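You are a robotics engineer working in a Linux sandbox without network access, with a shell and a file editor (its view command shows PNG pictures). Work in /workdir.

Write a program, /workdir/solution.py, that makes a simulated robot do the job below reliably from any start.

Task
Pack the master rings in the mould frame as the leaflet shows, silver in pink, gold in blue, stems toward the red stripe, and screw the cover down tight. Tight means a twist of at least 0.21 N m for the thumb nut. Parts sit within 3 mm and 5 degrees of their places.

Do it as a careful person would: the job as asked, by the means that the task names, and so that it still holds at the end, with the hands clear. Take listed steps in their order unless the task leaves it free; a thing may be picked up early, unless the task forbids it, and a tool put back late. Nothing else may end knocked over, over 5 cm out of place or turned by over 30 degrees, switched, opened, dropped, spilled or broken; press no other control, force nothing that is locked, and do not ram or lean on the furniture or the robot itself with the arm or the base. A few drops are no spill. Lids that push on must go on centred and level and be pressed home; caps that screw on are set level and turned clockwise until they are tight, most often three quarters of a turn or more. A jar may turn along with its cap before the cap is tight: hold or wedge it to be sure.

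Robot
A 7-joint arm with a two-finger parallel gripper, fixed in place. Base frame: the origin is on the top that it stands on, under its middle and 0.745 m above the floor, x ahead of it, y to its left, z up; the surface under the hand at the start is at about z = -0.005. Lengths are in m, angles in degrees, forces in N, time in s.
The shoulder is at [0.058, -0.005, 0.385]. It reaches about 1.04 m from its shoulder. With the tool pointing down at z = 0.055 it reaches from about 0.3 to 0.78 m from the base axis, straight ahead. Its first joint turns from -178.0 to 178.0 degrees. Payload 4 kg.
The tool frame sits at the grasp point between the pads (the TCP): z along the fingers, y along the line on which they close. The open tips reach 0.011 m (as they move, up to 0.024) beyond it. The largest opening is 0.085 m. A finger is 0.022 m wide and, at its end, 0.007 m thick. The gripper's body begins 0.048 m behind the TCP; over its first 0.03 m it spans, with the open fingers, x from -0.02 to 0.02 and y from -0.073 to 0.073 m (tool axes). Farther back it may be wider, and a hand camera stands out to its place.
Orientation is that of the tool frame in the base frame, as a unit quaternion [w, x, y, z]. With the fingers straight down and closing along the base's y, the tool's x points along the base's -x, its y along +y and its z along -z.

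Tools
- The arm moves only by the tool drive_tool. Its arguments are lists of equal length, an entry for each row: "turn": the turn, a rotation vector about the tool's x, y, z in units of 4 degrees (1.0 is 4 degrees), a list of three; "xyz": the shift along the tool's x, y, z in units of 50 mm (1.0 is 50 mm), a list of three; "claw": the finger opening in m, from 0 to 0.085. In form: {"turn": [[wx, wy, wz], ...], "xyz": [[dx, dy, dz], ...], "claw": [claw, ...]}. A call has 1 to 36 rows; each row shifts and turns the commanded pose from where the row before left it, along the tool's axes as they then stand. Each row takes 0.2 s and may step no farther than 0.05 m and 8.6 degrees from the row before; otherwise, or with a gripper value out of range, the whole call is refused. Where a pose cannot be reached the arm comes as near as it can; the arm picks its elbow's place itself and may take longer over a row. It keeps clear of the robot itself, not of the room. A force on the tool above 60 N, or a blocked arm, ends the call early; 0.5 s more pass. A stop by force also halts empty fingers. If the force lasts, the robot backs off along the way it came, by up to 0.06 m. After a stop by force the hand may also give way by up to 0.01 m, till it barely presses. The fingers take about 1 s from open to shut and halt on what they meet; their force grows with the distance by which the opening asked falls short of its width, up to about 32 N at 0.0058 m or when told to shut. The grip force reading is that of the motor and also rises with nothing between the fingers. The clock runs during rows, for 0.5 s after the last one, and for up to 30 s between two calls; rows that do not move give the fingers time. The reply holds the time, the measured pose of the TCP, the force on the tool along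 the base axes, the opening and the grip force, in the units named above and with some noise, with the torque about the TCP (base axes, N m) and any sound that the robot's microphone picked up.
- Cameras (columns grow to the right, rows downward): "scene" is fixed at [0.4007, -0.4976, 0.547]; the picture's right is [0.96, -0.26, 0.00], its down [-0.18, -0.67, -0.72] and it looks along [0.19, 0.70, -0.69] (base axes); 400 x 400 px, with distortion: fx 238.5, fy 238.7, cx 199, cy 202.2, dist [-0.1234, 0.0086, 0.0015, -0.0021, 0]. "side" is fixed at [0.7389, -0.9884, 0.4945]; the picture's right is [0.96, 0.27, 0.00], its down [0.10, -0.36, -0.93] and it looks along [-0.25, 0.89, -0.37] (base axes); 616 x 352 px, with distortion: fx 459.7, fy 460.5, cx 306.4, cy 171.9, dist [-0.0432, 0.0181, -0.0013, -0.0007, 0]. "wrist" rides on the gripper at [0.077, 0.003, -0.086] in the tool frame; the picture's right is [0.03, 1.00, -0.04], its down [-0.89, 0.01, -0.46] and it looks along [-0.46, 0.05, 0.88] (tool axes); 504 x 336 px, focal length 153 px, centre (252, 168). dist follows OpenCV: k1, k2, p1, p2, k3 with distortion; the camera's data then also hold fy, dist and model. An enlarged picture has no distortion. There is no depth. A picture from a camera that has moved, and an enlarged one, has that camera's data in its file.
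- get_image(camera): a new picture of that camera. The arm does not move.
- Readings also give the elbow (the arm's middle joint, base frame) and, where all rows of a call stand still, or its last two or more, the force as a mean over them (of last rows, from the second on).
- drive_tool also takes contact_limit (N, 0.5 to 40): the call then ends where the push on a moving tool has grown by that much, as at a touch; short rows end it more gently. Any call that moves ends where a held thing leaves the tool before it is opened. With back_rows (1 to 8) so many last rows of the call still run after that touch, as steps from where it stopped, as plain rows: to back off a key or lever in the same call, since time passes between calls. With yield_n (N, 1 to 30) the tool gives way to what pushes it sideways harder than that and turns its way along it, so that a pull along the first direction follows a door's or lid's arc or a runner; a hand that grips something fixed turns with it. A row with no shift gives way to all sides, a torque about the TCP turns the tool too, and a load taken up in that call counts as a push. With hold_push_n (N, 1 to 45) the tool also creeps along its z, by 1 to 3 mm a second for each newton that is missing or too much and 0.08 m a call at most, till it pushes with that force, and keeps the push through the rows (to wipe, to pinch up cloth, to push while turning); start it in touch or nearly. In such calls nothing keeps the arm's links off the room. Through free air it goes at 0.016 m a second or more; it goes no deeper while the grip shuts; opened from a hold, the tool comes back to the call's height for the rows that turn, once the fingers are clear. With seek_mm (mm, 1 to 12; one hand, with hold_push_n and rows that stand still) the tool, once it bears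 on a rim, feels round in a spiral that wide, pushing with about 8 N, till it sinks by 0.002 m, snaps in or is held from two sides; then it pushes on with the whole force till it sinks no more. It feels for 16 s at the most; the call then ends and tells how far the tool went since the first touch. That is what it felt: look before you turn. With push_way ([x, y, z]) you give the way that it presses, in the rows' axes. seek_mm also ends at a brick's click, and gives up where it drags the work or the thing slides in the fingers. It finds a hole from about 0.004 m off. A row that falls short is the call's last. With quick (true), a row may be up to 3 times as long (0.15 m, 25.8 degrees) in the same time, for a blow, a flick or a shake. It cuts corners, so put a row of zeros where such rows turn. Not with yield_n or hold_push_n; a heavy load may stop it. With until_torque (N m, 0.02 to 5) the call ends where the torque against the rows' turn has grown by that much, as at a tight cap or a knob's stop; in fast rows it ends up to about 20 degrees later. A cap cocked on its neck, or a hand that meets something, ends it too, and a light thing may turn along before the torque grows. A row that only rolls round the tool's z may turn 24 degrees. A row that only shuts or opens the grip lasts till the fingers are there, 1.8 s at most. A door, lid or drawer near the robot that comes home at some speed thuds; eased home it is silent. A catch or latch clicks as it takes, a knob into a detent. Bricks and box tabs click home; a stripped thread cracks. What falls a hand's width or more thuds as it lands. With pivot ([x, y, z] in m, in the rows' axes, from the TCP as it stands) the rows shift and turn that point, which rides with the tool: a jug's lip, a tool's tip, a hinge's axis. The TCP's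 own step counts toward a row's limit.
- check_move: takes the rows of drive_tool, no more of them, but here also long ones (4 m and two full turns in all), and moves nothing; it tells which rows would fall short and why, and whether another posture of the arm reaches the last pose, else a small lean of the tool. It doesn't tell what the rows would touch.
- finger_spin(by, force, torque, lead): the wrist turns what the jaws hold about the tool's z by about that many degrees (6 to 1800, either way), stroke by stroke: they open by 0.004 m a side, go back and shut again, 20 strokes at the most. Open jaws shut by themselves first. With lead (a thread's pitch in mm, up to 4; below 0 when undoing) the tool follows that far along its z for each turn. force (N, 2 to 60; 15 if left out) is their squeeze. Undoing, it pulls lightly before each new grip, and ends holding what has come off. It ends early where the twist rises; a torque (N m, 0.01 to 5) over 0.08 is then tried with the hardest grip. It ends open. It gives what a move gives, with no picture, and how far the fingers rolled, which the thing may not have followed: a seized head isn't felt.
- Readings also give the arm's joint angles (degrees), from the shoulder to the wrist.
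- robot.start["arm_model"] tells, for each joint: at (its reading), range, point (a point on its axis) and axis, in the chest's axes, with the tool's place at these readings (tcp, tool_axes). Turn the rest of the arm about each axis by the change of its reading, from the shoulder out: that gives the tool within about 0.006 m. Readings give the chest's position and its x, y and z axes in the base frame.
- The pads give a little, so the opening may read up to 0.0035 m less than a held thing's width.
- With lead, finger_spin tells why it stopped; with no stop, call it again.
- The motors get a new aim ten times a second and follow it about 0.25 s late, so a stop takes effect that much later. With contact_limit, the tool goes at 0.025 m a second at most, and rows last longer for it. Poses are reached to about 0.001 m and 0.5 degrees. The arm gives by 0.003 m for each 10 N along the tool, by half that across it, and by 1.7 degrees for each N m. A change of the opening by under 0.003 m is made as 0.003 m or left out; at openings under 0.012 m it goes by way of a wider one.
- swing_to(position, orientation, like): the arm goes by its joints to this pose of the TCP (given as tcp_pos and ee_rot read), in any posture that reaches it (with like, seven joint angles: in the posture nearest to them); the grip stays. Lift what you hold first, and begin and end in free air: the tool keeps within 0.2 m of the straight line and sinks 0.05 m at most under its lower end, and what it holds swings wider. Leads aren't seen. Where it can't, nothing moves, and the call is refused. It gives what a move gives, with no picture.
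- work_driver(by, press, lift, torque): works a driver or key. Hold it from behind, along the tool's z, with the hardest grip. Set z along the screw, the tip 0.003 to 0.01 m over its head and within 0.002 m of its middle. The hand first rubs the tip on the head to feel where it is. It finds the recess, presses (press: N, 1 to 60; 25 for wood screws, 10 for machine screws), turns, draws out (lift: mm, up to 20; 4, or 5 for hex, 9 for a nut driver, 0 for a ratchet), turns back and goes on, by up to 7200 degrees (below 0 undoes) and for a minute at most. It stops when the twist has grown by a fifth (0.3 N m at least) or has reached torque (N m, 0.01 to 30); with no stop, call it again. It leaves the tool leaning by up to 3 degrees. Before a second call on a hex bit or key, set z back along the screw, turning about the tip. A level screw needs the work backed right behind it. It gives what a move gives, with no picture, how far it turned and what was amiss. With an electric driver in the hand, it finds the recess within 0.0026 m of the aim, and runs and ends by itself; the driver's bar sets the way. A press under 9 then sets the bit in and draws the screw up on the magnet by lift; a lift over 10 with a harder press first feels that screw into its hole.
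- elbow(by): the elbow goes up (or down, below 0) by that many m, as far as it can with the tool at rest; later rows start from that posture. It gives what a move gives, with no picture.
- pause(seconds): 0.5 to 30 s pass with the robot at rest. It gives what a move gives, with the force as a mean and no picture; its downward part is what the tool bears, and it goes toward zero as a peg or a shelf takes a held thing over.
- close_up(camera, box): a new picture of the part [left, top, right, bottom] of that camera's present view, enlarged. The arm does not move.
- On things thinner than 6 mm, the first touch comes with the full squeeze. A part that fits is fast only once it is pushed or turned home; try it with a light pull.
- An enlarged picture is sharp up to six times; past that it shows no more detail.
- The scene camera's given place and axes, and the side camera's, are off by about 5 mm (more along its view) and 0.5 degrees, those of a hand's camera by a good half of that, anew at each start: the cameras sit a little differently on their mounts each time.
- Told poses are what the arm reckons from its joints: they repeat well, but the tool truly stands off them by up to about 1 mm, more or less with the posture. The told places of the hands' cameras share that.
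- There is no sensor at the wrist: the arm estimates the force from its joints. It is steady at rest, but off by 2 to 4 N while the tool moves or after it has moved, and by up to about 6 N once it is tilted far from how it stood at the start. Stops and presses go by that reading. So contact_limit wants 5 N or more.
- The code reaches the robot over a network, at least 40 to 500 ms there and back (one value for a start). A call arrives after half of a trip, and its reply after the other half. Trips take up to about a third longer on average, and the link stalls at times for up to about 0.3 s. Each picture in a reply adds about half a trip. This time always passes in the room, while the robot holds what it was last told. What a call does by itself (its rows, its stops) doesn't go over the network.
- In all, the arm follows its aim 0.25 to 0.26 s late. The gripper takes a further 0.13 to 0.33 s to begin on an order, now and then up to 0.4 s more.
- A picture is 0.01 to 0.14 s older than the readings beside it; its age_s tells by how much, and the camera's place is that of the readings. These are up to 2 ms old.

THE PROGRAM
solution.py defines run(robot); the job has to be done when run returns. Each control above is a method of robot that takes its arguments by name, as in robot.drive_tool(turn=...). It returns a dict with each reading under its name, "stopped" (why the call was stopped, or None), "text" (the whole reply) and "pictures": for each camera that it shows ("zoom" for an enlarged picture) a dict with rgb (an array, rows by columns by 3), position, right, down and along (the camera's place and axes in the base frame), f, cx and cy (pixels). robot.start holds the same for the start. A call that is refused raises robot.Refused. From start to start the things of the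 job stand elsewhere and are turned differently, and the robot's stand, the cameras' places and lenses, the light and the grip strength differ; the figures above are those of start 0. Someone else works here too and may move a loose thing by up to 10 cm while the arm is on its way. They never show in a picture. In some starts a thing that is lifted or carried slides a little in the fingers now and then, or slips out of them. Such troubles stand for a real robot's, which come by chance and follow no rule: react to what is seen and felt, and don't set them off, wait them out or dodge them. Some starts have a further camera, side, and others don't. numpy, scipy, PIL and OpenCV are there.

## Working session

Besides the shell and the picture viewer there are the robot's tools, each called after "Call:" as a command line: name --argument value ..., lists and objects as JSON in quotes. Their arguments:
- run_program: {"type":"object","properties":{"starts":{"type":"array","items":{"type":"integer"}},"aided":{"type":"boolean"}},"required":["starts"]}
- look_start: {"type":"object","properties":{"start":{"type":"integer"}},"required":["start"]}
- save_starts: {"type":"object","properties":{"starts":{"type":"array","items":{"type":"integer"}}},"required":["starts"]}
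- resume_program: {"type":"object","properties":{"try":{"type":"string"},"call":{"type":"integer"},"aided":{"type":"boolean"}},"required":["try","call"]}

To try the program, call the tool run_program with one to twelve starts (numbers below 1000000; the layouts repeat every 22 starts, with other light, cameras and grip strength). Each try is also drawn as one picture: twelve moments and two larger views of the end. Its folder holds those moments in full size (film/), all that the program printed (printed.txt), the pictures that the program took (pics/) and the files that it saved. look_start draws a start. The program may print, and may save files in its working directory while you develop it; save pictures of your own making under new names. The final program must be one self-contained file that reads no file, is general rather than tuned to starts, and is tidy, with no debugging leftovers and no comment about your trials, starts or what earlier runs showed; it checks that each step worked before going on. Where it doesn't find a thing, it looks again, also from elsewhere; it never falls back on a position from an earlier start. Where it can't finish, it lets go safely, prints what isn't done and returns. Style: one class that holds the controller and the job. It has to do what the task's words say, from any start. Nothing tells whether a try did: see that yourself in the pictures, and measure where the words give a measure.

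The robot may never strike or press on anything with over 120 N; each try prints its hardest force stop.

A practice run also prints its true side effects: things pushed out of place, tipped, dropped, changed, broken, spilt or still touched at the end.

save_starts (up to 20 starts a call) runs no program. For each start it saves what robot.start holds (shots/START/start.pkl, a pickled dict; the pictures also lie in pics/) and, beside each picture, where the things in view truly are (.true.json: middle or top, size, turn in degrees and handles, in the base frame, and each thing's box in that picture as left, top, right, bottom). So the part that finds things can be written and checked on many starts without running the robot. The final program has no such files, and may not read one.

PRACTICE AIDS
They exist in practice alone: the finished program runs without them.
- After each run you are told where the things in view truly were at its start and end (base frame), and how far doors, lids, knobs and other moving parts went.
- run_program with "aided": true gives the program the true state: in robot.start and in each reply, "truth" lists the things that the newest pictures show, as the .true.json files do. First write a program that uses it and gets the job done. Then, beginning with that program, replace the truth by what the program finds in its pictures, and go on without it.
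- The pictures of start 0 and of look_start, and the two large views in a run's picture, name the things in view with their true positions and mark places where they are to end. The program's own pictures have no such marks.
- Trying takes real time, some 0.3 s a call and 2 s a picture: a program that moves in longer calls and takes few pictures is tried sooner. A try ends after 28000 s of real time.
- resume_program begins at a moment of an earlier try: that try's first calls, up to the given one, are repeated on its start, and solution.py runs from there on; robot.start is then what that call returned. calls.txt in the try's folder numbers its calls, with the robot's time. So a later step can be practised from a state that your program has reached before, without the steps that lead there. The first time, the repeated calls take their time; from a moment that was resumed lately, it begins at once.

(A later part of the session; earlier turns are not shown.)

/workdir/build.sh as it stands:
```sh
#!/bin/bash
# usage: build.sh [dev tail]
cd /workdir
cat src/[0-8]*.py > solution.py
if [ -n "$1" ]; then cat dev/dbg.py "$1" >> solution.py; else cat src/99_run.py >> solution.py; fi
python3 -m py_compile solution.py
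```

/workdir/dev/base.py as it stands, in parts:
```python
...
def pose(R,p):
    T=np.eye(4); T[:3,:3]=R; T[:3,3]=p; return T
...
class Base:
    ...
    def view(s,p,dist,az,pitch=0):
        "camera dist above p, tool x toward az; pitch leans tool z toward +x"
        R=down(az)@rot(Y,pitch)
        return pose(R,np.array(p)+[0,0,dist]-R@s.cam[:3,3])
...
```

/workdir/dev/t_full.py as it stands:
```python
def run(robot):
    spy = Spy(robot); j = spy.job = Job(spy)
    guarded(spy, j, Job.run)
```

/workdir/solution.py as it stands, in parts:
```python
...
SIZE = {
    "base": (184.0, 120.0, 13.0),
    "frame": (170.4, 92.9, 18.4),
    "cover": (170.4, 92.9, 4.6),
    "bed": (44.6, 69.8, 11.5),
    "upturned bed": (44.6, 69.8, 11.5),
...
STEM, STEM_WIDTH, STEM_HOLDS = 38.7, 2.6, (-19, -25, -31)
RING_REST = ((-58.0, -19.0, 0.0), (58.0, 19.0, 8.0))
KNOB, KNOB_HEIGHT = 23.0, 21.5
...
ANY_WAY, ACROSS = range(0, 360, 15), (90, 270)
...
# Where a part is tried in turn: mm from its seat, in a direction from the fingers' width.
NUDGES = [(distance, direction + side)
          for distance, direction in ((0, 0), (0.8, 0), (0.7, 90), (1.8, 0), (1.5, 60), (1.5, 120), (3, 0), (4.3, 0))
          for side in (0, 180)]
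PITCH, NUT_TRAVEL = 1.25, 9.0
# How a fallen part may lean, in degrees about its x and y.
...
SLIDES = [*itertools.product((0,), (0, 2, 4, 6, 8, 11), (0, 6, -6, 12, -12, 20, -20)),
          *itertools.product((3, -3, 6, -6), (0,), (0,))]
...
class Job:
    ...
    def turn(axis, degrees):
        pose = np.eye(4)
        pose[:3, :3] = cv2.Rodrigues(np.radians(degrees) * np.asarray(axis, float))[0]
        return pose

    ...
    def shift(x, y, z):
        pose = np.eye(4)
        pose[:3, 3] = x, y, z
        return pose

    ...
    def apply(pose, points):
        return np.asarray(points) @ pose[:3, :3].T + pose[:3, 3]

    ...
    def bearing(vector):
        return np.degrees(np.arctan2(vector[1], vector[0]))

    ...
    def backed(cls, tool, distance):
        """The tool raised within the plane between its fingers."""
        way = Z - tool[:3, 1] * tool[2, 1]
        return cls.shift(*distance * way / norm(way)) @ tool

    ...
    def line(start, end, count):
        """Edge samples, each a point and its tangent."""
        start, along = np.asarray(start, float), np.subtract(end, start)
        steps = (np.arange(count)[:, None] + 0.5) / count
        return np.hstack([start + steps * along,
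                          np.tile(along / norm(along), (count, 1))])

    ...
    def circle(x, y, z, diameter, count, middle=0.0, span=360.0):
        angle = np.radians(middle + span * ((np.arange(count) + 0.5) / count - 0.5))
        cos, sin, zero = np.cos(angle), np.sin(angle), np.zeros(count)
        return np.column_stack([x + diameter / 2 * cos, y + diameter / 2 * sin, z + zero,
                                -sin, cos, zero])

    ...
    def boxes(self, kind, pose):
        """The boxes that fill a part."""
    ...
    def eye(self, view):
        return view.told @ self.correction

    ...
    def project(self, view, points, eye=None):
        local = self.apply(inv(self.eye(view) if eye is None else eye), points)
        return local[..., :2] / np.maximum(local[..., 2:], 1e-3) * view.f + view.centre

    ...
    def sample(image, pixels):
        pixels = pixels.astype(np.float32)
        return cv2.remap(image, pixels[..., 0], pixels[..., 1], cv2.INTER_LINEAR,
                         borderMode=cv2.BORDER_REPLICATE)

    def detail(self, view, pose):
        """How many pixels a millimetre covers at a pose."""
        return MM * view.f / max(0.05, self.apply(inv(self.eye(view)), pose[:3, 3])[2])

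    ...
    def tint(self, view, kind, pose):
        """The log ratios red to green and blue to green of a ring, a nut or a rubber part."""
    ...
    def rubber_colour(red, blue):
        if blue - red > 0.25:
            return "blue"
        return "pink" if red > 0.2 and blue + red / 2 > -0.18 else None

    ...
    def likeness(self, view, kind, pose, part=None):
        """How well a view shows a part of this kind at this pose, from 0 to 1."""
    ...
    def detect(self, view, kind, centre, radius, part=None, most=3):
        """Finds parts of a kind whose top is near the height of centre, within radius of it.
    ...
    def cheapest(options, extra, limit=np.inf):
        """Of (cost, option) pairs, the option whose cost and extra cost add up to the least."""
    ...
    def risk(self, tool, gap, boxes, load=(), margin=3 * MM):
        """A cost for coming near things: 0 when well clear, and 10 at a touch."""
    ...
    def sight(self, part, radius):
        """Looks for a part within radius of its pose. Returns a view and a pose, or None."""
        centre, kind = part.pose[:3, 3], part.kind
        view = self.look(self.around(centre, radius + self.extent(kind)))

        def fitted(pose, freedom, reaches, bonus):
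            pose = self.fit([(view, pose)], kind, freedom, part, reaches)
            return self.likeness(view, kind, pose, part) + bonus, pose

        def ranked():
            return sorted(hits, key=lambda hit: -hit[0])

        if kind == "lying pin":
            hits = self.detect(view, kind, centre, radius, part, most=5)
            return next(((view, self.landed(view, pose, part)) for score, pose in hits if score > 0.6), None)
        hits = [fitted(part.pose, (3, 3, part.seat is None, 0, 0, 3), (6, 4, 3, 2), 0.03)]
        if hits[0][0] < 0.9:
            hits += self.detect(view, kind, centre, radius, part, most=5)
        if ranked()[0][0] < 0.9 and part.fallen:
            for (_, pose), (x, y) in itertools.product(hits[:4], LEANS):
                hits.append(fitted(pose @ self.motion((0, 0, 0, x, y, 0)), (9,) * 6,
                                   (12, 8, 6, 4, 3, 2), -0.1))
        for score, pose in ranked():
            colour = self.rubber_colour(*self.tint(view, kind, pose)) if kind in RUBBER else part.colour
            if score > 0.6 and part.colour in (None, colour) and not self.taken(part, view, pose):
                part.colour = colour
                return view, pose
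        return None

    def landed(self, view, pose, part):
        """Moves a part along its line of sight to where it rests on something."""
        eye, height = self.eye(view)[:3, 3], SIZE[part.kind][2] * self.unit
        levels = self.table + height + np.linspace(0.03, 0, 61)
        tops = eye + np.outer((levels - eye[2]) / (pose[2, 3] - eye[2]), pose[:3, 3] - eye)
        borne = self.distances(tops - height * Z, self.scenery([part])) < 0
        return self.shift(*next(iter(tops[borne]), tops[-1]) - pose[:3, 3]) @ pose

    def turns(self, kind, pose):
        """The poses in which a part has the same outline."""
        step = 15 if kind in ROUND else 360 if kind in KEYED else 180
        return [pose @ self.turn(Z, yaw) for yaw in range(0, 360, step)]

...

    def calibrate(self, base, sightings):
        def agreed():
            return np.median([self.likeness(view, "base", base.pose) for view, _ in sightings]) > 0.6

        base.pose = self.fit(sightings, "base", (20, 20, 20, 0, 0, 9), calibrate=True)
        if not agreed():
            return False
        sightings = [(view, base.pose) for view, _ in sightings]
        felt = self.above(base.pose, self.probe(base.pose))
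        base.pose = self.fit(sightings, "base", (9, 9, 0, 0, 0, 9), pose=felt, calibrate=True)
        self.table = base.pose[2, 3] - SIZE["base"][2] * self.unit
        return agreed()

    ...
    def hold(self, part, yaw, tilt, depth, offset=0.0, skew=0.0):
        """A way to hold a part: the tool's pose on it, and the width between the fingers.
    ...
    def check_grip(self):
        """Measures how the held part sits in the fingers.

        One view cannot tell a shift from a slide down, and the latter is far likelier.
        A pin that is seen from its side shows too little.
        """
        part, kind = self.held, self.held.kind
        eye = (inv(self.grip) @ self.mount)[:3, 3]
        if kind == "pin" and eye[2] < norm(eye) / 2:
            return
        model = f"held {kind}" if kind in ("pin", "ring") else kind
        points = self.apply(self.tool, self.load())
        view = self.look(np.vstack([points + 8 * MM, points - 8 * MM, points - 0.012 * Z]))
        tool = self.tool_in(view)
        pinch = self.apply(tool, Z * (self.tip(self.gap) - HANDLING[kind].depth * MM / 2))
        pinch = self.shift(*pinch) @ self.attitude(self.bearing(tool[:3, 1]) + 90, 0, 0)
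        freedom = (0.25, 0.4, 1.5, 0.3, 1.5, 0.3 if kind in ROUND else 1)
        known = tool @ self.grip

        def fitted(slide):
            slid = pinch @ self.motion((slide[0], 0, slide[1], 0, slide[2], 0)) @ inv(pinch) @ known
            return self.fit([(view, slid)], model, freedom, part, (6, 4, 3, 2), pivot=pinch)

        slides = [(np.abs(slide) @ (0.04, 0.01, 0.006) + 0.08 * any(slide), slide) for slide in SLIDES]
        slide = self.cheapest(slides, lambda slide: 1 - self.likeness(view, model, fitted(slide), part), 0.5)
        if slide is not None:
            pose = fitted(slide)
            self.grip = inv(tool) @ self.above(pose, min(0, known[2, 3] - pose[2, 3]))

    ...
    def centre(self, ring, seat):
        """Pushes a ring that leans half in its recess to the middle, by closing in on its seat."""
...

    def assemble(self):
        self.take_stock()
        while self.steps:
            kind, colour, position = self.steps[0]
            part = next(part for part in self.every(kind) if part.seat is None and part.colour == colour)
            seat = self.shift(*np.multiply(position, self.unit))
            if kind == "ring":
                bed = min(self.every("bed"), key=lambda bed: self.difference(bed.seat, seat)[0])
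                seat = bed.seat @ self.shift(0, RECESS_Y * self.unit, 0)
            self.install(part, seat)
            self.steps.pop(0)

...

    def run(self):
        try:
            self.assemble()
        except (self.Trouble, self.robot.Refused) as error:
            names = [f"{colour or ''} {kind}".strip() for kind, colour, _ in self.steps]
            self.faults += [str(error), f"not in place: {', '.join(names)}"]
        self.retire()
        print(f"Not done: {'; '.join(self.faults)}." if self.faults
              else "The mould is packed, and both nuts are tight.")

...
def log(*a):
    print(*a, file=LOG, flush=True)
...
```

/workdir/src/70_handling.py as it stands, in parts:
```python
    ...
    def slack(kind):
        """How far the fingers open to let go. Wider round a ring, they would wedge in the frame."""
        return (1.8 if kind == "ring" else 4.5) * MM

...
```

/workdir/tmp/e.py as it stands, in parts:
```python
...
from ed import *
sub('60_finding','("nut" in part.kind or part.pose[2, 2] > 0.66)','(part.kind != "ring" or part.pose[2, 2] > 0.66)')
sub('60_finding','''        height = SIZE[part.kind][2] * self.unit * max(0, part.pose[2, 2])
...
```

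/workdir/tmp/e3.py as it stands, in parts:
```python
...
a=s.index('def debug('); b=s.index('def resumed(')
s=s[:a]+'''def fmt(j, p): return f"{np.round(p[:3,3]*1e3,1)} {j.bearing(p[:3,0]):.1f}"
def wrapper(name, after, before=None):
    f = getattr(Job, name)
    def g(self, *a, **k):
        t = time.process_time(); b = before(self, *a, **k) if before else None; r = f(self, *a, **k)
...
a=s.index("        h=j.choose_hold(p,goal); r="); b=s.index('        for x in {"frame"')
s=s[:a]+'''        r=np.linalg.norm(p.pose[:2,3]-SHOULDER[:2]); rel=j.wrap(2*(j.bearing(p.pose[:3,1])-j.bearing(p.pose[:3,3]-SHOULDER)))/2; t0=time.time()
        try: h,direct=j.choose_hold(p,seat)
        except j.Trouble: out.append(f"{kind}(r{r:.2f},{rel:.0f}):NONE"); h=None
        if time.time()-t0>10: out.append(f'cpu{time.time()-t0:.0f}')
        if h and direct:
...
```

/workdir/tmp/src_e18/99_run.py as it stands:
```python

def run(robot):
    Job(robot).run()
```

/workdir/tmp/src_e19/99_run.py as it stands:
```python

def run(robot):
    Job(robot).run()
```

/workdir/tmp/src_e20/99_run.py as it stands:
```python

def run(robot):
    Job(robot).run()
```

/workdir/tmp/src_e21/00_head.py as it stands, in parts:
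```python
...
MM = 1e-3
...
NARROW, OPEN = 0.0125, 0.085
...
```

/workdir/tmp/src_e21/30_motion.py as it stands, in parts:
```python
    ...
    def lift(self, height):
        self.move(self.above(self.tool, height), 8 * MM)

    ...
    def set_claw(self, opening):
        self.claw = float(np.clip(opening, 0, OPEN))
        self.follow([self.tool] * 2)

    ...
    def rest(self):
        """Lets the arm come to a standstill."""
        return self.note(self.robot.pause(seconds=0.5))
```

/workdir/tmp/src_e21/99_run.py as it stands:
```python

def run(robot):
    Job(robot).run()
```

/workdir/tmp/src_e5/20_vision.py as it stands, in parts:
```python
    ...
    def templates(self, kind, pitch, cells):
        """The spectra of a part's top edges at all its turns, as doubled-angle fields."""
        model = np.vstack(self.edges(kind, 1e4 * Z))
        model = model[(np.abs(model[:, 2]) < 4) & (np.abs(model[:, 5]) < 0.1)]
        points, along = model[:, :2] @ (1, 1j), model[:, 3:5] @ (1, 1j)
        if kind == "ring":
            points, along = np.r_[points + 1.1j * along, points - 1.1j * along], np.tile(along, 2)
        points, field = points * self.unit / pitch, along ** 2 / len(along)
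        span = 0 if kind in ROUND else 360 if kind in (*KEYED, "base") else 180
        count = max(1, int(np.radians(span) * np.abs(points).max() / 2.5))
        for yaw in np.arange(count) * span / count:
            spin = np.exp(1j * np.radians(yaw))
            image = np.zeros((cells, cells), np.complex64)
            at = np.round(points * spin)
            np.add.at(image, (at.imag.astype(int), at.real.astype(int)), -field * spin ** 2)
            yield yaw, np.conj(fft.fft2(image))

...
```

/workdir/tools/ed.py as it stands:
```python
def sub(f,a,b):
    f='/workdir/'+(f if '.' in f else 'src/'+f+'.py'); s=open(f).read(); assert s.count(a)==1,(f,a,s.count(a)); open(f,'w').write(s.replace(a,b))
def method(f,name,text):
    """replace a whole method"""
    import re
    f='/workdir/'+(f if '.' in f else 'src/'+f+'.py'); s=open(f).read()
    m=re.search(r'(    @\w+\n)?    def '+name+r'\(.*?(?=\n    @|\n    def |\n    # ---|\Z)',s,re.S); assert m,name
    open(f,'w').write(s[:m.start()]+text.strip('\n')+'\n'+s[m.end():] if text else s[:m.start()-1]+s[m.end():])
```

```bash
cd /workdir && python - <<'E'
import sys; sys.path.insert(0,'tools')
from ed import *
method('70_handling','release','''
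    def release(self):
        """Lets the held part go where it is, and lifts the fingers clear once they have opened."""
        part, self.held, shut = self.held, None, self.gap + 0.3 * MM
        part.pose = self.tool @ self.grip
        self.set_claw(max(NARROW, max(self.gap, self.width - 0.3 * MM) + self.slack(part.kind)))
        for _ in range(2):
            if self.gap < shut:
                self.lift(1.5 * MM)
                self.rest()
            if self.gap < shut:
                self.set_claw(self.claw + 3 * MM)
        self.lift(0.035)
''')
E
./build.sh dev/t_full.py; cat src/10_shapes.py src/20_vision.py
```

```text
    # -------------------------------------------------------------- shapes

    @staticmethod
    def line(start, end, count):
        """Edge samples, each a point and its tangent."""
        start, along = np.asarray(start, float), np.subtract(end, start)
        steps = (np.arange(count)[:, None] + 0.5) / count
        return np.hstack([start + steps * along,
                          np.tile(along / norm(along), (count, 1))])

    @staticmethod
    def circle(x, y, z, diameter, count, middle=0.0, span=360.0):
        angle = np.radians(middle + span * ((np.arange(count) + 0.5) / count - 0.5))
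        cos, sin, zero = np.cos(angle), np.sin(angle), np.zeros(count)
        return np.column_stack([x + diameter / 2 * cos, y + diameter / 2 * sin, z + zero,
                                -sin, cos, zero])

    @classmethod
    def rectangle(cls, x, y, width, length, pitch):
        corners = [np.array([x + i * width / 2, y + j * length / 2, 0.0])
                   for i, j in ((1, -1), (1, 1), (-1, 1), (-1, -1), (1, -1))]
        return np.vstack([cls.line(a, b, max(2, int(norm(b - a) / pitch)))
                          for a, b in zip(corners, corners[1:])])

    @classmethod
    def rod(cls, start, end, diameter, count, eye):
        """The two sides of a rod as seen from the eye."""
        side = np.cross(np.subtract(end, start), eye - start)
        side *= diameter / 2 / (norm(side) + 1e-9)
        return np.vstack([cls.line(start + s * side, end + s * side, count) for s in (1, -1)])

    def edges(self, kind, eye):
        """Groups of edge samples that a part shows to an eye, in mm in its own frame.

        A ring or pin that lies somewhere is too shiny for edges, and shows its middle lines.
        """
        width, length, height = SIZE[kind.split()[-1]]
        circle, rectangle = self.circle, self.rectangle
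        facing = self.bearing(eye)
        if kind == "base":
            return [rectangle(0, 0, width, length, 6), rectangle(0, -54.3, 175.5, 8.2, 5),
                    np.vstack([circle(0, s * PIN_Y, 0, 8.1, 14) for s in (1, -1)]),
                    np.vstack([circle(s * STUD_X, 0, STUD_HEIGHT, 6.1, 12) for s in (1, -1)])]
        if kind in ("frame", "cover"):
            holes = [circle(s * STUD_X, 0, 0, 9.2, 12) for s in (1, -1)]
            holes += [circle(0, s * PIN_Y, 0, 8.1, 12) for s in (1, -1)]
            groups = [rectangle(0, 0, width, length, 6), np.vstack(holes)]
            windows = [rectangle(s * WINDOW_X, 0, *WINDOW, 5) for s in (1, -1)]
            return groups + windows if kind == "frame" else groups
        if kind == "bed":
            groove = [self.line((x, -31.2, 0), (x, -1, 0), 12) for x in (2.15, -2.15)]
            return [rectangle(0, 0, width, length, 3), np.vstack(groove),
                    circle(0, RECESS_Y, 0, RECESS, 36, 90, 330)]
        if kind == "ring":
            return [circle(0, 0, -0.6, 19.7, 40, 90, 330),
                    self.line((0, -13, -2.4), (0, 1 - STEM, -2.4), 24)]
        if kind == "held ring":
            return [np.vstack([circle(0, 0, near, diameter, 14, facing, 145),
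                               circle(0, 0, -height - near, diameter, 14, facing + 180, 145)])
                    for diameter, near in ((21.8, -5.3), (17.8, -0.7))
                    ] + [self.rod((0, -15, -3), (0, 1 - STEM, -3), STEM_WIDTH, 14, eye)]
        if kind == "standing ring":
            axle, facing = -width / 2, self.bearing(eye[1:])
            rims = np.vstack([circle(0, axle, np.copysign(2.3, eye[0]) * s, width, 12, facing + 90 * (s + 1), 145)
                              for s in (1, -1)])[:, (2, 0, 1, 5, 3, 4)]
            return [np.vstack([rims, self.rod((-2.3, 0, axle), (2.3, 0, axle), width, 4, eye)]),
                    np.vstack([self.rod((0, -13, axle), (0, 1 - STEM, axle), 2 * GLEAM["ring"], 12, eye),
                               self.line((-0.5, -STEM, axle), (0.5, -STEM, axle), 4)])]
        if kind == "held pin":
            return [circle(0, 0, 0, PIN_END, 20), circle(0, 0, 0.9 - height, width, 12, facing, 150)]
        if kind == "lying pin":
            return [self.line((0, 2 - height / 2, -2), (0, height / 2 - 2, -2), 28)]
        if kind == "nut":
            return [circle(0, 0, 0, width, 48), circle(0, 0, 0, BORE, 24)]
        if kind == "upturned nut":
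            return [circle(0, 0, 0, width, 48), circle(0, 0, height - HEAD_HEIGHT, MOUTH, 24),
                    circle(0, 0, height - HEAD_HEIGHT, HUB, 20, facing, 160)]
        if kind == "tumbled nut":
            return [self.nut_edges(eye)]
        if kind == "pin":
            return [circle(0, 0, 0, PIN_END, 20),
                    self.rod((0, 0, -2), (0, 0, 2 - height), width, 16, eye)]
        return [rectangle(0, 0, width, length, 3 if kind == "pad" else 5)]

    def nut_edges(self, eye):
        """The edge samples of a nut that its own body does not hide from an eye."""
        width, _, height = SIZE["nut"]
        rims = ((0, width), (0, BORE), (HEAD_HEIGHT, width), (height, HUB), (height, MOUTH))
        model = np.vstack([self.circle(0, 0, -depth, diameter, 14 + int(diameter)) for depth, diameter in rims]
                          + [self.rod(0 * Z, -HEAD_HEIGHT * Z, width, 4, eye),
                             self.rod(-HEAD_HEIGHT * Z, -height * Z, HUB, 3, eye)])
        rays = eye - model[:, :3]
        steps = model[:, :3] + np.arange(1, 28)[:, None, None] * rays / norm(rays, axis=1, keepdims=True)
        depth = -steps[..., 2]
        body = np.where(depth < HEAD_HEIGHT, width, HUB) * (depth > 0) * (depth < height)
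        return model[np.all(2 * norm(steps[..., :2], axis=2) > body - 0.3, axis=0)]

    def extent(self, kind):
        """How far a part reaches from its origin, seen from above."""
        width, length, _ = SIZE[kind]
        return self.unit * {"ring": STEM, "standing ring": STEM, "pin": width / 2,
                            "nut": width / 2}.get(kind, np.hypot(width, length) / 2)

    def boxes(self, kind, pose):
        """The boxes that fill a part."""
        x, y, height = np.divide(SIZE[kind], (2, 2, 1))
        spans = [((-x, -y, -height), (x, y, 0))]
        if kind == "base":
            spans += [((s * STUD_X - 4, -4, 0), (s * STUD_X + 4, 4, STUD_HEIGHT))
                      for s in (1, -1)]
        elif kind == "cover":
            spans.append(((-KNOB / 2, -KNOB / 2, 0), (KNOB / 2, KNOB / 2, KNOB_HEIGHT)))
        elif kind == "ring":
            spans = [((-a, -b, -height), (a, b, 0)) for a, b in ((x, 4), (8, 8), (4, y))]
            spans.append(((-2, -STEM, -height), (2, -y, -1.5)))
        elif kind == "frame":
            inner, outer = WINDOW_X - WINDOW[0] / 2, WINDOW_X + WINDOW[0] / 2
            spans = [((-inner, -y, -height), (inner, y, 0))]
            for s in (1, -1):
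                spans += [((s * outer, -y, -height), (s * x, y, 0)),
                          ((-x, s * WINDOW[1] / 2, -height), (x, s * y, 0))]
        return [self.box(pose, *np.multiply(span, self.unit)) for span in spans]

    @staticmethod
    def tip(gap):
        """How far the finger tips reach beyond the TCP at an opening."""
        return min(0.024, np.sqrt(0.05715 ** 2 - (gap / 2 - 0.0055) ** 2) - 0.03256)

    @classmethod
    def hand_spans(cls, gap):
        """The hand as boxes in the tool frame; the first eight are the fingers' ends."""
        y, tip = gap / 2, cls.tip(gap)
        finger = [((-0.011, y, tip - 0.038), (0.011, y + 0.0075, tip)),
                  ((-0.007, y + 0.007, tip - 0.007), (0.007, y + 0.0098, tip - 0.003)),
                  ((-0.007, y + 0.007, tip - 0.04), (0.007, y + 0.014, tip - 0.0065)),
                  ((-0.007, y + 0.014, tip - 0.04), (0.007, y + 0.021, tip - 0.018)),
                  ((-0.02, y * 0.6, tip - 0.065), (0.02, y + 0.03, tip - 0.039))]
        spans = [np.multiply(span, (1, s, 1)) for span in finger for s in (1, -1)]
        reach = 0.062 + y / 4
        return spans + [((-0.02, -reach, -0.095), (0.02, reach, tip - 0.06)),
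                        ((-0.04, -0.04, -0.15), (0.04, 0.04, -0.07)),
                        ((-0.068, -0.025, -0.13), (-0.04, 0.025, -0.08)),
                        ((-0.045, -0.045, -0.34), (0.045, 0.045, -0.15)),
                        ((0.04, -0.048, -0.175), (0.085, 0.048, -0.13)),
                        ((0.04, -0.028, -0.13), (0.1, 0.028, -0.075))]

    def scenery(self, without=()):
        """The boxes of the stand and of every known thing that is not in the hand."""
        boxes = [self.box(np.eye(4), *span) for span in STAND] + self.rests
        for part in self.parts:
            if part is not self.held and not any(part is other for other in without):
                boxes += self.boxes(part.kind, part.pose)
        return boxes

    # -------------------------------------------------------------- vision

    @staticmethod
    def camera_pose(picture):
        pose = np.eye(4)
        axes = np.column_stack([picture["right"], picture["down"], picture["along"]])
        pose[:3, :3] = Rotation.from_matrix(axes).as_matrix()
        pose[:3, 3] = picture["position"]
        return pose

    def develop(self, picture):
        """Turns a picture of the wrist camera into a view to measure in."""
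        rgb = np.ascontiguousarray(picture["rgb"], np.uint8)
        tone = np.sqrt(cv2.GaussianBlur(rgb.astype(np.float32), (0, 0), 0.8) + 4.0)
        noise = np.median(norm(tone[:, 2:] - tone[:, :-2], axis=2)) / 2
        return SimpleNamespace(rgb=rgb, tone=tone, noise=max(noise, 0.04), f=picture["f"],
                               centre=np.array([picture["cx"], picture["cy"]]) - 0.5,
                               size=np.array(rgb.shape[1::-1]), gap=self.gap,
                               told=self.camera_pose(picture))

    def look(self, points=None):
        """A new view, enlarged as far as it still holds these points."""
        if points is None:
            return self.develop(self.robot.get_image(camera="wrist")["pictures"]["wrist"])
        size = self.lens.size
        pixels = np.clip(self.project(self.foresee(self.tool), points), 0, size)
        low, high = pixels.min(axis=0), pixels.max(axis=0)
        half = size / 2 * max(((high - low) / size).max(), 1 / 6)
        middle = np.clip((low + high) / 2, half, size - half)
        box = [int(round(side)) for side in np.r_[middle - half, middle + half]]
        return self.develop(self.robot.close_up(camera="wrist", box=box)["pictures"]["zoom"])

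    def foresee(self, tool):
        """What the camera would cover with the tool at a pose."""
        return SimpleNamespace(**{**vars(self.lens), "told": tool @ self.mount, "gap": self.gap})

    def around(self, centre, radius):
        return self.circle(*centre, 2 * radius, 16)[:, :3]

    def eye(self, view):
        return view.told @ self.correction

    def tool_in(self, view):
        return view.told @ inv(self.mount)

    def project(self, view, points, eye=None):
        local = self.apply(inv(self.eye(view) if eye is None else eye), points)
        return local[..., :2] / np.maximum(local[..., 2:], 1e-3) * view.f + view.centre

    def homography(self, view, corner, height, pitch):
        """Maps the cells of a level grid to a view's pixels."""
        grid = np.array([[pitch, 0, corner[0]], [0, pitch, corner[1]], [0, 0, height], [0, 0, 1]])
        lens = np.array([[view.f, 0, view.centre[0]], [0, view.f, view.centre[1]], [0, 0, 1]])
        return lens @ inv(self.eye(view))[:3] @ grid

    def blockers(self, view, part=None):
        """The boxes that may stand between the camera and a part."""
        tool = self.tool_in(view)
        boxes = [self.box(tool, *span) for span in self.hand_spans(view.gap)[:12]]
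        if self.held is not None and self.held is not part:
            boxes += self.boxes(self.held.kind, tool @ self.grip)
        return boxes + self.scenery([part, *self.every("bed")])

    def visible(self, view, points, boxes):
        pixels = self.project(view, points)
        seen = np.all((pixels > 3) & (pixels < view.size - 4), axis=1)
        eye = self.eye(view)[:3, 3]
        end = 1 - 2 * MM / norm(points - eye, axis=1)
        for inverse, half in boxes:
            start = self.apply(inverse, eye)
            ray = self.apply(inverse, points) - start + 1e-12
            near = (-np.sign(ray) * (half + 0.7 * MM) - start) / ray
            far = (np.sign(ray) * (half + 0.7 * MM) - start) / ray
            seen &= np.maximum(near.max(axis=1), 0) >= np.minimum(far.min(axis=1), end)
        return seen

    @staticmethod
    def sample(image, pixels):
        pixels = pixels.astype(np.float32)
        return cv2.remap(image, pixels[..., 0], pixels[..., 1], cv2.INTER_LINEAR,
                         borderMode=cv2.BORDER_REPLICATE)

    def detail(self, view, pose):
        """How many pixels a millimetre covers at a pose."""
        return MM * view.f / max(0.05, self.apply(inv(self.eye(view)), pose[:3, 3])[2])

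    def ridges(self, view, pixels, normal, width):
        """How much rows of pixels stand out from what lies to both sides of them."""
        width = max(width, 2.0)
        tone = cv2.GaussianBlur(view.tone, (0, 0), width / 4)
        first, second = (self.sample(tone, pixels) - self.sample(tone, pixels + s * normal[:, None])
                         for s in (width, -width))
        lighter = (first + second).max(axis=2) > 0
        return np.sqrt(np.maximum(0, (first * second).sum(axis=2))) * np.where(lighter, 0.7, 0.15)

    def match_edges(self, view, kind, pose, boxes, reach):
        """Pairs each visible edge sample with the likeliest edge within reach pixels."""
        groups = self.edges(kind, self.apply(inv(pose), self.eye(view)[:3, 3]) / self.unit)
        model = np.vstack(groups)
        points = self.apply(pose, model[:, :3] * self.unit)
        pixels = self.project(view, points)
        tangent = self.project(view, points + 1e-4 * model[:, 3:] @ pose[:3, :3].T) - pixels
        tangent /= norm(tangent, axis=1, keepdims=True) + 1e-12
        normal = tangent[:, ::-1] * (-1, 1)
        steps = np.arange(-reach - 1, reach + 1.01, 0.5)
        across = pixels[:, None] + steps[:, None] * normal[:, None]
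        left, middle, right = (self.sample(view.tone, across + s * tangent[:, None])
                               for s in (-1, 0, 1))
        if kind in GLEAM:
            slope = self.ridges(view, across[:, 1:-1], normal, 1.64 * GLEAM[kind] * self.detail(view, pose))
        else:
            profile = (left + middle + right) / 3
            slope = norm(profile[:, 2:] - profile[:, :-2], axis=2)
        askew = norm(right - left, axis=2)[:, 2:-2] / 2
        before, here, after = slope[:, :-2], slope[:, 1:-1], slope[:, 2:]
        peak = (here >= before) & (here > after) & (here > 2.2 * view.noise) & (here > 1.7 * askew)
        offset = steps[2:-2] + 0.25 * (before - after) / np.minimum(before - 2 * here + after, -1e-6)
        offset = np.where(peak, offset, 1e3)
        rank = np.sqrt(here) * np.exp(-(offset / reach) ** 2)
        rows, best = np.arange(len(model)), rank.argmax(axis=1)
        seen = self.visible(view, points, boxes)
        return SimpleNamespace(
            model=model[:, :3], normal=normal, seen=seen, miss=np.abs(offset).min(axis=1),
            target=pixels + offset[rows, best][:, None] * normal,
            weight=seen * peak[rows, best] * np.minimum(1, here[rows, best] / (8 * view.noise)),
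            group=np.repeat(np.arange(len(groups)), [len(group) for group in groups]))

    def fit(self, sightings, kind, freedom, part=None, reaches=(4, 3, 2, 2), pose=None,
            pivot=None, calibrate=False):
        """Moves a part's model onto its edges in some views, and returns its pose.

        sightings are pairs of a view and the pose that the part seems to have in it.
        freedom holds the expected shifts (mm) and turns (degrees) from pose, along the
        axes of pivot. With calibrate, the scale and the camera's mounting are fitted too.
        """
        views = [view for view, _ in sightings]
        pose = sightings[-1][1] if pose is None else pose
        pivot = pose if pivot is None else pivot
        inner, unit, correction = inv(pivot) @ pose, self.unit, self.correction
        spread = np.r_[freedom, np.multiply((0.05, 4, 4, 4, 0.5, 0.5, 0.5), calibrate)]
        spread[5] *= kind not in ROUND
        free = np.flatnonzero(spread)
        boxes = [self.blockers(view, part) for view in views]

        def unpack(state):
            return (pivot @ self.motion(state[:6]) @ inner, unit * (1 + state[6]),
                    correction @ self.motion(state[7:]))

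        def misses(state, matches):
            place, scale, mounting = unpack(state)
            return np.concatenate([
                ((self.project(view, self.apply(place, match.model * scale), view.told @ mounting)
                  - match.target) * match.normal).sum(axis=1)
                for view, match in zip(views, matches)])

        def improve(state, matches, tolerance):
            trust = np.concatenate([match.weight for match in matches])
            error = misses(state, matches)
            slopes = np.column_stack([
                (misses(state + 1e-3 * spread * (np.arange(13) == i), matches) - error) / 1e-3
                for i in free])
            for _ in range(4):
                weighted = slopes.T * trust / (1 + (error / tolerance) ** 2)
                step = -np.linalg.solve(weighted @ slopes + np.eye(len(free)),
                                        weighted @ error + state[free] / spread[free])
                state[free] += step * spread[free]
                error = error + slopes @ step

        found = np.zeros(13)
        if len(views) > 1:
            own = [self.match_edges(view, kind, seeming, blocking, 2)
                   for (view, seeming), blocking in zip(sightings, boxes)]
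            for pixels in (100, 10, 2):
                improve(found, own, pixels)
        for reach in reaches:
            pose, self.unit, self.correction = unpack(found)
            improve(found, [self.match_edges(view, kind, pose, blocking, reach)
                            for view, blocking in zip(views, boxes)], 0.3 * reach)
        pose, self.unit, self.correction = unpack(found)
        return pose

    def support(self, view, kind, pose, part=None):
        """For each group of a part's edges: the share found in the view, or nan if hidden."""
        match = self.match_edges(view, kind, pose, self.blockers(view, part), 3)
        found = match.miss < np.clip(0.5 * self.detail(view, pose), 1.0, 2.5)
        shares = []
        for index in range(match.group.max() + 1):
            group = match.group == index
            seen = match.seen & group
            shares.append(found[seen].mean() if seen.sum() > 0.25 * group.sum() else np.nan)
        return np.array(shares)

    def colour(self, view, pose, points):
        pixels = self.project(view, self.apply(pose, np.asarray(points)[:, :3] * self.unit))
        return self.sample(view.rgb, pixels[None])[0] + 1.0

    def tint(self, view, kind, pose):
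        """The log ratios red to green and blue to green of a ring, a nut or a rubber part."""
        if kind == "ring":
            points = np.vstack([self.line((0, -14, -2), (0, -36, -2), 30),
                                self.circle(0, 0, 0, 19.7, 50)])
            colours = self.colour(view, pose, points)
            colours = colours[np.argsort(colours.sum(axis=1))[20:]]
        elif kind == "nut":
            colours = self.colour(view, pose, self.circle(0, 0, -HEAD_HEIGHT / 3, HUB + 3, 40))
        else:
            colours = self.colour(view, pose, self.rectangle(0, 0, 34, 58, 4))
        return np.median(np.log(colours[:, (0, 2)] / colours[:, 1:2]), axis=0)

    @staticmethod
    def rubber_colour(red, blue):
        if blue - red > 0.25:
            return "blue"
        return "pink" if red > 0.2 and blue + red / 2 > -0.18 else None

    def stem_contrast(self, view, pose):
        """How clearly a standing ring's stem shows as a shiny line that ends, from 0 to 1."""
        pixels = self.project(view, self.apply(pose, self.line((0, -51, -11), (0, 23, -11), 37)[:, :3] * self.unit))
        normal = (pixels[-1] - pixels[0])[::-1] * (-1, 1)
        normal *= self.detail(view, pose) / norm(normal)
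        logs = np.log(self.sample(view.rgb, pixels[:, None] + np.arange(-3, 3.1, 0.5)[:, None] * normal) + 8.0)
        first, second = logs[:, 4:-4] - logs[:, :-8], logs[:, 4:-4] - logs[:, 8:]
        shiny = np.maximum(first, second).max(axis=2) > 0
        contrast = np.sqrt(np.maximum(0, shiny * (first * second).sum(axis=2)).max(axis=1))
        return np.clip((np.median(contrast[7:19]) - max(contrast[:4].min(), contrast[-4:].min())) / 0.3, 0, 1)

    def likeness(self, view, kind, pose, part=None):
        """How well a view shows a part of this kind at this pose, from 0 to 1."""
        shares = self.support(view, kind, pose, part)
        if kind == "base":
            shares = shares[:2]
        hidden = np.isnan(shares)
        if hidden.mean() > (0 if part is None else 0.5) or (kind == "ring" and hidden[0]):
            return 0.0
        score = (np.nanmean(shares) + np.nanmin(shares)) / 2
        if kind == "ring" and part and part.colour and self.rubber_colour(*0.6 * self.tint(view, kind, pose)):
            return 0.0
        if kind == "standing ring":
            others = [box for other in self.parts if other is not part for box in self.boxes(other.kind, other.pose)]
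            free = self.distances(self.apply(pose, [-11 * self.unit * Z]), others)[0] > MM
            score *= free * (not hidden.any()) * self.stem_contrast(view, pose)
        if kind == "pin":
            score = 0.6 * np.nan_to_num(shares[0]) ** 2 + 0.4 * score
        if kind == "cover" and np.nan_to_num(self.support(view, "frame", pose, part)[2:]).mean() > 0.5:
            return 0.0
        if kind == "lying pin":
            middle, *sides = (self.colour(view, pose, self.line((x, -28, -2), (x, 28, -2), 28)).min(axis=1)
                              for x in (0, -3, 3))
            gleam = np.log(middle / np.maximum(*sides))
            beyond = max(0, gleam[:3].min(), gleam[-3:].min())
            score *= np.clip((np.percentile(gleam[6:-6], 15) - beyond) / 0.35, 0, 1)
        if kind in TOPPLED["nut"]:
            red, blue = self.tint(view, "nut", pose)
            brass = -0.1 < red < 0.7 and red + blue < -0.22
            score = brass * score ** (2 if kind == "tumbled nut" else 1)
        if kind in ("pad", "upturned bed"):
            recess = [np.nan_to_num(self.support(view, "bed", pose @ self.turn(Z, yaw), part)[1:]).mean()
                      for yaw in (0, 180)]
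            if max(recess) > 0.5 or self.rubber_colour(*self.tint(view, kind, pose)) is None:
                return 0.0
        if kind == "base" and part is None:
            stripe, plate = (np.median(self.colour(view, pose, self.line((-80, y, 0), (80, y, 0), 30)),
                                       axis=0) for y in (-54.3, -20))
            if stripe[0] / stripe[1] < 1.4 * plate[0] / plate[1]:
                return 0.0
        return score

    def outlines(self, kind, pitch, eye):
        """The turns in which a part is sought, each with its edges as they seem to lie on the level.

        Points (in mm) and tangents are complex numbers.
        """
        if kind in ON_EDGE:
            flatten, nut = np.array([1, 1j, -(eye[0] + 1j * eye[1]) / eye[2]]), kind in ROUND
            for x, y in ON_EDGE[kind]:
                for yaw in np.linspace(0, 360, 2 + int(20 * np.sin(np.radians(y))) if nut else 91)[1:]:
                    turn = self.turn(Z, yaw) @ self.turn(X, x) @ self.turn(Y, y)
                    model = np.vstack(self.edges(kind, eye @ turn[:3, :3] / self.unit))
                    yield turn, *(model.reshape(-1, 2, 3) @ (flatten @ turn[:3, :3])).T
            return
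        model = np.vstack(self.edges(kind, 1e4 * Z))
        model = model[(np.abs(model[:, 2]) < 4) & (np.abs(model[:, 5]) < 0.1)]
        points, along = model[:, :2] @ (1, 1j), model[:, 3:5] @ (1, 1j)
        if kind == "lying pin":
            beyond = points[abs(points) < 4] + [[24j], [-24j]]
            points, along = np.append(points, beyond), np.append(along, np.ones(beyond.size))
        if kind in GLEAM:
            aside = GLEAM[kind] * (1j * along if kind == "ring" else 1)
            points, along = np.r_[points + aside, points - aside], np.tile(along, 2)
        span = 0 if kind in ROUND else 360 if kind in (*KEYED, "base") else 180
        count = max(1, int(np.radians(span) * np.abs(points).max() * self.unit / pitch / 2.5))
        for yaw in np.arange(count) * span / count:
            spin = np.exp(1j * np.radians(yaw))
            yield self.turn(Z, yaw), points * spin, along * spin

    @staticmethod
    def template(points, along, cells):
        """The spectrum of an outline on a grid, as a field of its normals' doubled angles."""
        image, at = np.zeros((cells, cells), np.complex64), np.round(points)
        np.add.at(image, (at.imag.astype(int), at.real.astype(int)), -np.exp(2j * np.angle(along)) / len(along))
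        return np.conj(fft.fft2(image))

    def detect(self, view, kind, centre, radius, part=None, most=3):
        """Finds parts of a kind whose top is near the height of centre, within radius of it.

        Returns (likeness, pose) pairs, the best first.
        """
        eye = self.eye(view)[:3, 3] - centre
        if kind in ON_EDGE and radius > 0.3 * norm(eye):
            spots = [centre, *self.circle(*centre, np.sqrt(3) * radius, 6)[:, :3]]
            found = [hit for spot in spots for hit in self.detect(view, kind, spot, radius / 2, part, 2)]
            return sorted(found, key=lambda hit: -hit[0])
        fine = norm(eye) / view.f < 0.8 * MM and radius < 0.17
        pitch = {"pin": 0.4, "ring": 0.7 if fine else 1.0, "bed": 1.5, "pad": 1.5, "frame": 2.0,
                 "cover": 2.0, "block": 2.0, "base": 2.0 if part else 3.0}.get(kind, 1.0) * MM
        cells = fft.next_fast_len(int(2 * (radius + self.extent(kind)) / pitch))
        corner = np.asarray(centre[:2]) - pitch * cells / 2
        mapping = self.homography(view, corner, centre[2], pitch)
        flags = cv2.INTER_LINEAR | cv2.WARP_INVERSE_MAP
        shrink = pitch * view.f / norm(eye)
        tone = cv2.GaussianBlur(view.tone, (0, 0), max(0.1, 0.5 * shrink))
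        if kind == "tumbled nut":
            # The knurling shows in the brightness, and the outline in the hue.
            tone *= (tone.mean() / tone.mean(axis=2, keepdims=True)) ** 0.8
        flat = cv2.warpPerspective(tone, mapping, (cells, cells), flags=flags,
                                   borderValue=(np.nan,) * 3)
        down, across = np.nan_to_num(np.gradient(flat, axis=(0, 1)))
        field = ((across + 1j * down) ** 2).sum(axis=2)
        power = cv2.GaussianBlur(np.abs(field), (0, 0), 1.5)
        field /= (np.abs(field) + power) / 2 + (3 * view.noise) ** 2
        spectrum = fft.fft2(ndimage.gaussian_filter(field, 0.7).astype(np.complex64))
        inside = np.hypot(*np.indices((cells, cells)) - cells / 2) * pitch <= radius
        apart = 2 * int(0.4 * min(SIZE[kind.replace("standing ", "")][:2]) * self.unit / pitch) + 1

        def summits(score, which, count):
            top = (score == ndimage.maximum_filter(score, apart)) & (score > 0.25) & inside
            return [(score[cell], self.shift(*corner + pitch * np.flip(cell), centre[2]) @ turns[which[cell]])
                    for cell in sorted(zip(*np.nonzero(top)), key=lambda cell: -score[cell])[:count]]

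        best, which = np.zeros((cells, cells), np.float32), np.zeros((cells, cells), int)
        turns, rivals = [], []
        for index, (turn, points, along) in enumerate(self.outlines(kind, pitch, eye)):
            score = fft.ifft2(spectrum * self.template(points * self.unit / pitch, along, cells)).real
            turns.append(turn)
            which[score > best] = index
            best = np.maximum(best, score)
            if kind in ON_EDGE:
                rivals += summits(score, np.full_like(which, index), 1 if kind in ROUND else 4)
        if kind == "standing ring":
            rivals = [(score * (0.3 + self.stem_contrast(view, pose)), pose) for score, pose in rivals]
        found, reach, lean = [], max(3, round(2 * shrink)), 15 * (kind in ON_EDGE)
        rise = {"base": 15, "tumbled nut": 9, "pin": 0, "lying pin": 0, "ring": 0}.get(kind, 3)
        rise *= part is None or part.seat is None
        for _, pose in summits(best, which, most) + sorted(rivals, key=lambda rival: -rival[0])[:24]:
            if part:
                pose = self.nearest_turn(kind, pose, part.pose)
            pose = self.fit([(view, pose)], kind, (9, 9, rise, lean, lean, 9), part,
                            (reach,) * (3 if lean else 1) + (3, 2))
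            found.append((self.likeness(view, kind, pose, part), pose))
        return sorted(found, key=lambda hit: -hit[0])
```

```bash
cd /workdir && ./build.sh && python - <<'E'
import ast,re,collections
s=open('solution.py').read(); t=ast.parse(s)
names=collections.Counter(re.findall(r'[A-Za-z_]\w*',s))
for n in ast.walk(t):
    if isinstance(n,ast.FunctionDef):
        if len(re.findall(r'\b'+n.name+r'\b',s))<2: print('unused def',n.name)
        st={x.id for x in ast.walk(n) if isinstance(x,ast.Name) and isinstance(x.ctx,ast.Store)}|{a.arg for a in n.args.args}
        ld={x.id for x in ast.walk(n) if isinstance(x,ast.Name) and isinstance(x.ctx,ast.Load)}
        if st-ld-{'_'}: print(n.name,st-ld-{'_'})
for n in t.body:
    if isinstance(n,ast.Assign):
        for x in ast.walk(n):
            if isinstance(x,ast.Name) and isinstance(x.ctx,ast.Store) and names[x.id]<2: print('unused',x.id)
L=s.splitlines(); print(len(L),[(w,sum(len(l)>w for l in L)) for w in (100,105,110)])
for i,l in enumerate(L):
    if len(l)>108: print(i+1,l)
E
```

```text
unused def __init__
1999 [(100, 76), (105, 28), (110, 10)]
79           for distance, direction in ((0, 0), (0.8, 0), (0.7, 90), (1.8, 0), (1.5, 60), (1.5, 120), (3, 0), (4.3, 0))
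273             rims = np.vstack([circle(0, axle, np.copysign(2.3, eye[0]) * s, width, 12, facing + 90 * (s + 1), 145)
298         model = np.vstack([self.circle(0, 0, -depth, diameter, 14 + int(diameter)) for depth, diameter in rims]
581         pixels = self.project(view, self.apply(pose, self.line((0, -51, -11), (0, 23, -11), 37)[:, :3] * self.unit))
584         logs = np.log(self.sample(view.rgb, pixels[:, None] + np.arange(-3, 3.1, 0.5)[:, None] * normal) + 8.0)
588         return np.clip((np.median(contrast[7:19]) - max(contrast[:4].min(), contrast[-4:].min())) / 0.3, 0, 1)
599         if kind == "ring" and part and part.colour and self.rubber_colour(*0.6 * self.tint(view, kind, pose)):
602             others = [box for other in self.parts if other is not part for box in self.boxes(other.kind, other.pose)]
663         np.add.at(image, (at.imag.astype(int), at.real.astype(int)), -np.exp(2j * np.angle(along)) / len(along))
700             return [(score[cell], self.shift(*corner + pitch * np.flip(cell), centre[2]) @ turns[which[cell]])
1207             return next(((view, self.landed(view, pose, part)) for score, pose in hits if score > 0.6), None)
1302             hits = [hit for view, _ in sightings for hit in self.detect(view, "upturned nut", head, 0.01, part)]
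1404         return part is not other and np.all(offset < np.multiply(SIZE[other.kind][:2], self.unit / 2) + margin)
1445             plate = self.shift(*silver.pose[:2, 3] + span / 2, self.table) @ self.turn(Z, self.bearing(span))
1465         pose[:3, 3] += self.apply(self.turn(Z, yaw % 180), (offset, 0, KNOB_HEIGHT * (kind == "cover"))) * self.unit
1528             sides += [(6 - 15 * abs(part.pose[2, 0]), yaw, offset) for yaw in ACROSS for offset in STEM_HOLDS]
1557                 cost += max(self.risk(self.backed(tool, rise * MM), hold.opening, here) for rise in (2.5, 6))
1655         slide = self.cheapest(slides, lambda slide: 1 - self.likeness(view, model, fitted(slide), part), 0.5)
```

```bash
cd /workdir && cp -r src tmp/src_e22 && python - <<'E'
import sys; sys.path.insert(0,'tools')
from ed import *
sub('00_head','''NUDGES = [(distance, direction + side)
          for distance, direction in ((0, 0), (0.8, 0), (0.7, 90), (1.8, 0), (1.5, 60), (1.5, 120), (3, 0), (4.3, 0))
          for side in (0, 180)]''','''NUDGES = [(distance, direction + side)
          for distance, direction in ((0, 0), (0.8, 0), (0.7, 90), (1.8, 0),
                                      (1.5, 60), (1.5, 120), (3, 0), (4.3, 0))
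          for side in (0, 180)]''')
sub('10_shapes','''            axle, facing = -width / 2, self.bearing(eye[1:])
            rims = np.vstack([circle(0, axle, np.copysign(2.3, eye[0]) * s, width, 12, facing + 90 * (s + 1), 145)
''','''            axle, facing, near = -width / 2, self.bearing(eye[1:]), np.copysign(2.3, eye[0])
            rims = np.vstack([circle(0, axle, near * s, width, 12, facing + 90 * (s + 1), 145)
''')
sub('10_shapes','''        model = np.vstack([self.circle(0, 0, -depth, diameter, 14 + int(diameter)) for depth, diameter in rims]
''','''        model = np.vstack([self.circle(0, 0, -depth, size, 14 + int(size)) for depth, size in rims]
''')
method('20_vision','stem_contrast','''
    def stem_contrast(self, view, pose):
        """How clearly a standing ring's stem shows as a shiny line that ends, from 0 to 1."""
        axis = self.line((0, -51, -11), (0, 23, -11), 37)[:, :3]
        pixels = self.project(view, self.apply(pose, axis * self.unit))
        normal = (pixels[-1] - pixels[0])[::-1] * (-1, 1)
        across = np.outer(np.arange(-3, 3.1, 0.5), normal * self.detail(view, pose) / norm(normal))
        logs = np.log(self.sample(view.rgb, pixels[:, None] + across) + 8.0)
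        first, second = logs[:, 4:-4] - logs[:, :-8], logs[:, 4:-4] - logs[:, 8:]
        shiny = np.maximum(first, second).max(axis=2) > 0
        contrast = np.sqrt(np.maximum(0, shiny * (first * second).sum(axis=2)).max(axis=1))
        beyond = max(contrast[:4].min(), contrast[-4:].min())
        return np.clip((np.median(contrast[7:19]) - beyond) / 0.3, 0, 1)
''')
sub('20_vision','''        if kind == "ring" and part and part.colour and self.rubber_colour(*0.6 * self.tint(view, kind, pose)):
            return 0.0
        if kind == "standing ring":
            others = [box for other in self.parts if other is not part for box in self.boxes(other.kind, other.pose)]
''','''        if kind == "ring" and part and part.colour:
            score *= self.rubber_colour(*0.6 * self.tint(view, kind, pose)) is None
        if kind == "standing ring":
            others = [box for other in self.parts if other is not part
                      for box in self.boxes(other.kind, other.pose)]
''')
sub('20_vision','''        image, at = np.zeros((cells, cells), np.complex64), np.round(points)
        np.add.at(image, (at.imag.astype(int), at.real.astype(int)), -np.exp(2j * np.angle(along)) / len(along))
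''','''        image = np.zeros((cells, cells), np.complex64)
        rows, columns = np.round([points.imag, points.real]).astype(int)
        np.add.at(image, (rows, columns), -np.exp(2j * np.angle(along)) / len(along))
''')
sub('20_vision','''            return [(score[cell], self.shift(*corner + pitch * np.flip(cell), centre[2]) @ turns[which[cell]])
                    for cell in sorted(zip(*np.nonzero(top)), key=lambda cell: -score[cell])[:count]]
''','''            return [(score[at], self.shift(*corner + pitch * np.flip(at), centre[2]) @ turns[which[at]])
                    for at in sorted(zip(*np.nonzero(top)), key=lambda at: -score[at])[:count]]
''')
sub('60_finding','''            hits = self.detect(view, kind, centre, radius, part, most=5)
            return next(((view, self.landed(view, pose, part)) for score, pose in hits if score > 0.6), None)
''','''            hits = self.detect(view, kind, centre, radius, part, most=5)
            return (view, self.landed(view, hits[0][1], part)) if hits and hits[0][0] > 0.6 else None
''')
sub('60_finding','''            hits = [hit for view, _ in sightings for hit in self.detect(view, "upturned nut", head, 0.01, part)]
            kind = "upturned nut" if any(score > 0.7 for score, _ in hits) else "nut"
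''','''            upturned = any(score > 0.7 for view, _ in sightings
                           for score, _ in self.detect(view, "upturned nut", head, 0.01, part))
            kind = "upturned nut" if upturned else "nut"
''')
sub('60_finding','''        return part is not other and np.all(offset < np.multiply(SIZE[other.kind][:2], self.unit / 2) + margin)
''','''        half = np.multiply(SIZE[other.kind][:2], self.unit / 2)
        return part is not other and np.all(offset < half + margin)
''')
sub('60_finding','''            plate = self.shift(*silver.pose[:2, 3] + span / 2, self.table) @ self.turn(Z, self.bearing(span))
            self.rests.append(self.box(plate, *np.multiply(RING_REST, self.unit)))
''','''            middle = self.shift(*silver.pose[:2, 3] + span / 2, self.table)
            plate = middle @ self.turn(Z, self.bearing(span))
            self.rests.append(self.box(plate, *np.multiply(RING_REST, self.unit)))
''')
sub('70_handling','''        pose[:3, 3] += self.apply(self.turn(Z, yaw % 180), (offset, 0, KNOB_HEIGHT * (kind == "cover"))) * self.unit
''','''        handle = np.multiply((offset, 0, KNOB_HEIGHT * (kind == "cover")), self.unit)
        pose[:3, 3] += self.apply(self.turn(Z, yaw % 180), handle)
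''')
sub('70_handling','''            sides += [(6 - 15 * abs(part.pose[2, 0]), yaw, offset) for yaw in ACROSS for offset in STEM_HOLDS]
''','''            lean = abs(part.pose[2, 0])
            sides += [(6 - 15 * lean, yaw, offset) for yaw in ACROSS for offset in STEM_HOLDS]
''')
sub('70_handling','''                cost += max(self.risk(self.backed(tool, rise * MM), hold.opening, here) for rise in (2.5, 6))
''','''                cost += max(self.risk(self.backed(tool, rise * MM), hold.opening, here)
                            for rise in (2.5, 6))
''')
sub('70_handling','''        slides = [(np.abs(slide) @ (0.04, 0.01, 0.006) + 0.08 * any(slide), slide) for slide in SLIDES]
        slide = self.cheapest(slides, lambda slide: 1 - self.likeness(view, model, fitted(slide), part), 0.5)
''','''        def mismatch(slide):
            return 1 - self.likeness(view, model, fitted(slide), part)

        slides = [(np.abs(slide) @ (0.04, 0.01, 0.006) + 0.08 * any(slide), slide) for slide in SLIDES]
        slide = self.cheapest(slides, mismatch, 0.5)
''')
sub('80_job','''    def assemble(self):
''','''    def assemble(self):
        """Finds the parts, and installs them in the leaflet's order."""
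''')
sub('80_job','''    def run(self):
''','''    def run(self):
        """Does the job, takes the hand clear, and prints how it went."""
''')
sub('60_finding','''    def calibrate(self, base, sightings):
''','''    def calibrate(self, base, sightings):
        """Fits the base to its sightings and to a touch. Tells whether the views agree with it."""
''')
E
cat build.sh; ./build.sh; tail -12 solution.py; grep -n -B2 -A2 '# -----' solution.py | grep -c '^[0-9]*-$'; python -c "import solution"; ./build.sh dev/t_full.py
```

```text
#!/bin/bash
# usage: build.sh [dev tail]
cd /workdir
cat src/[0-8]*.py > solution.py
if [ -n "$1" ]; then cat dev/dbg.py "$1" >> solution.py; else cat src/99_run.py >> solution.py; fi
python3 -m py_compile solution.py
        """Does the job, takes the hand clear, and prints how it went."""
        try:
            self.assemble()
        except (self.Trouble, self.robot.Refused) as error:
            names = [f"{colour or ''} {kind}".strip() for kind, colour, _ in self.steps]
            self.faults += [str(error), f"not in place: {', '.join(names)}"]
        self.retire()
        print(f"Not done: {'; '.join(self.faults)}." if self.faults
              else "The mould is packed, and both nuts are tight.")

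def run(robot):
    Job(robot).run()
19
```

```bash
cd /workdir && printf '\n\ndef run(robot):\n    Job(robot).run()\n' > src/99_run.py && ./build.sh dev/t_full.py
```

```text
(no output)
```

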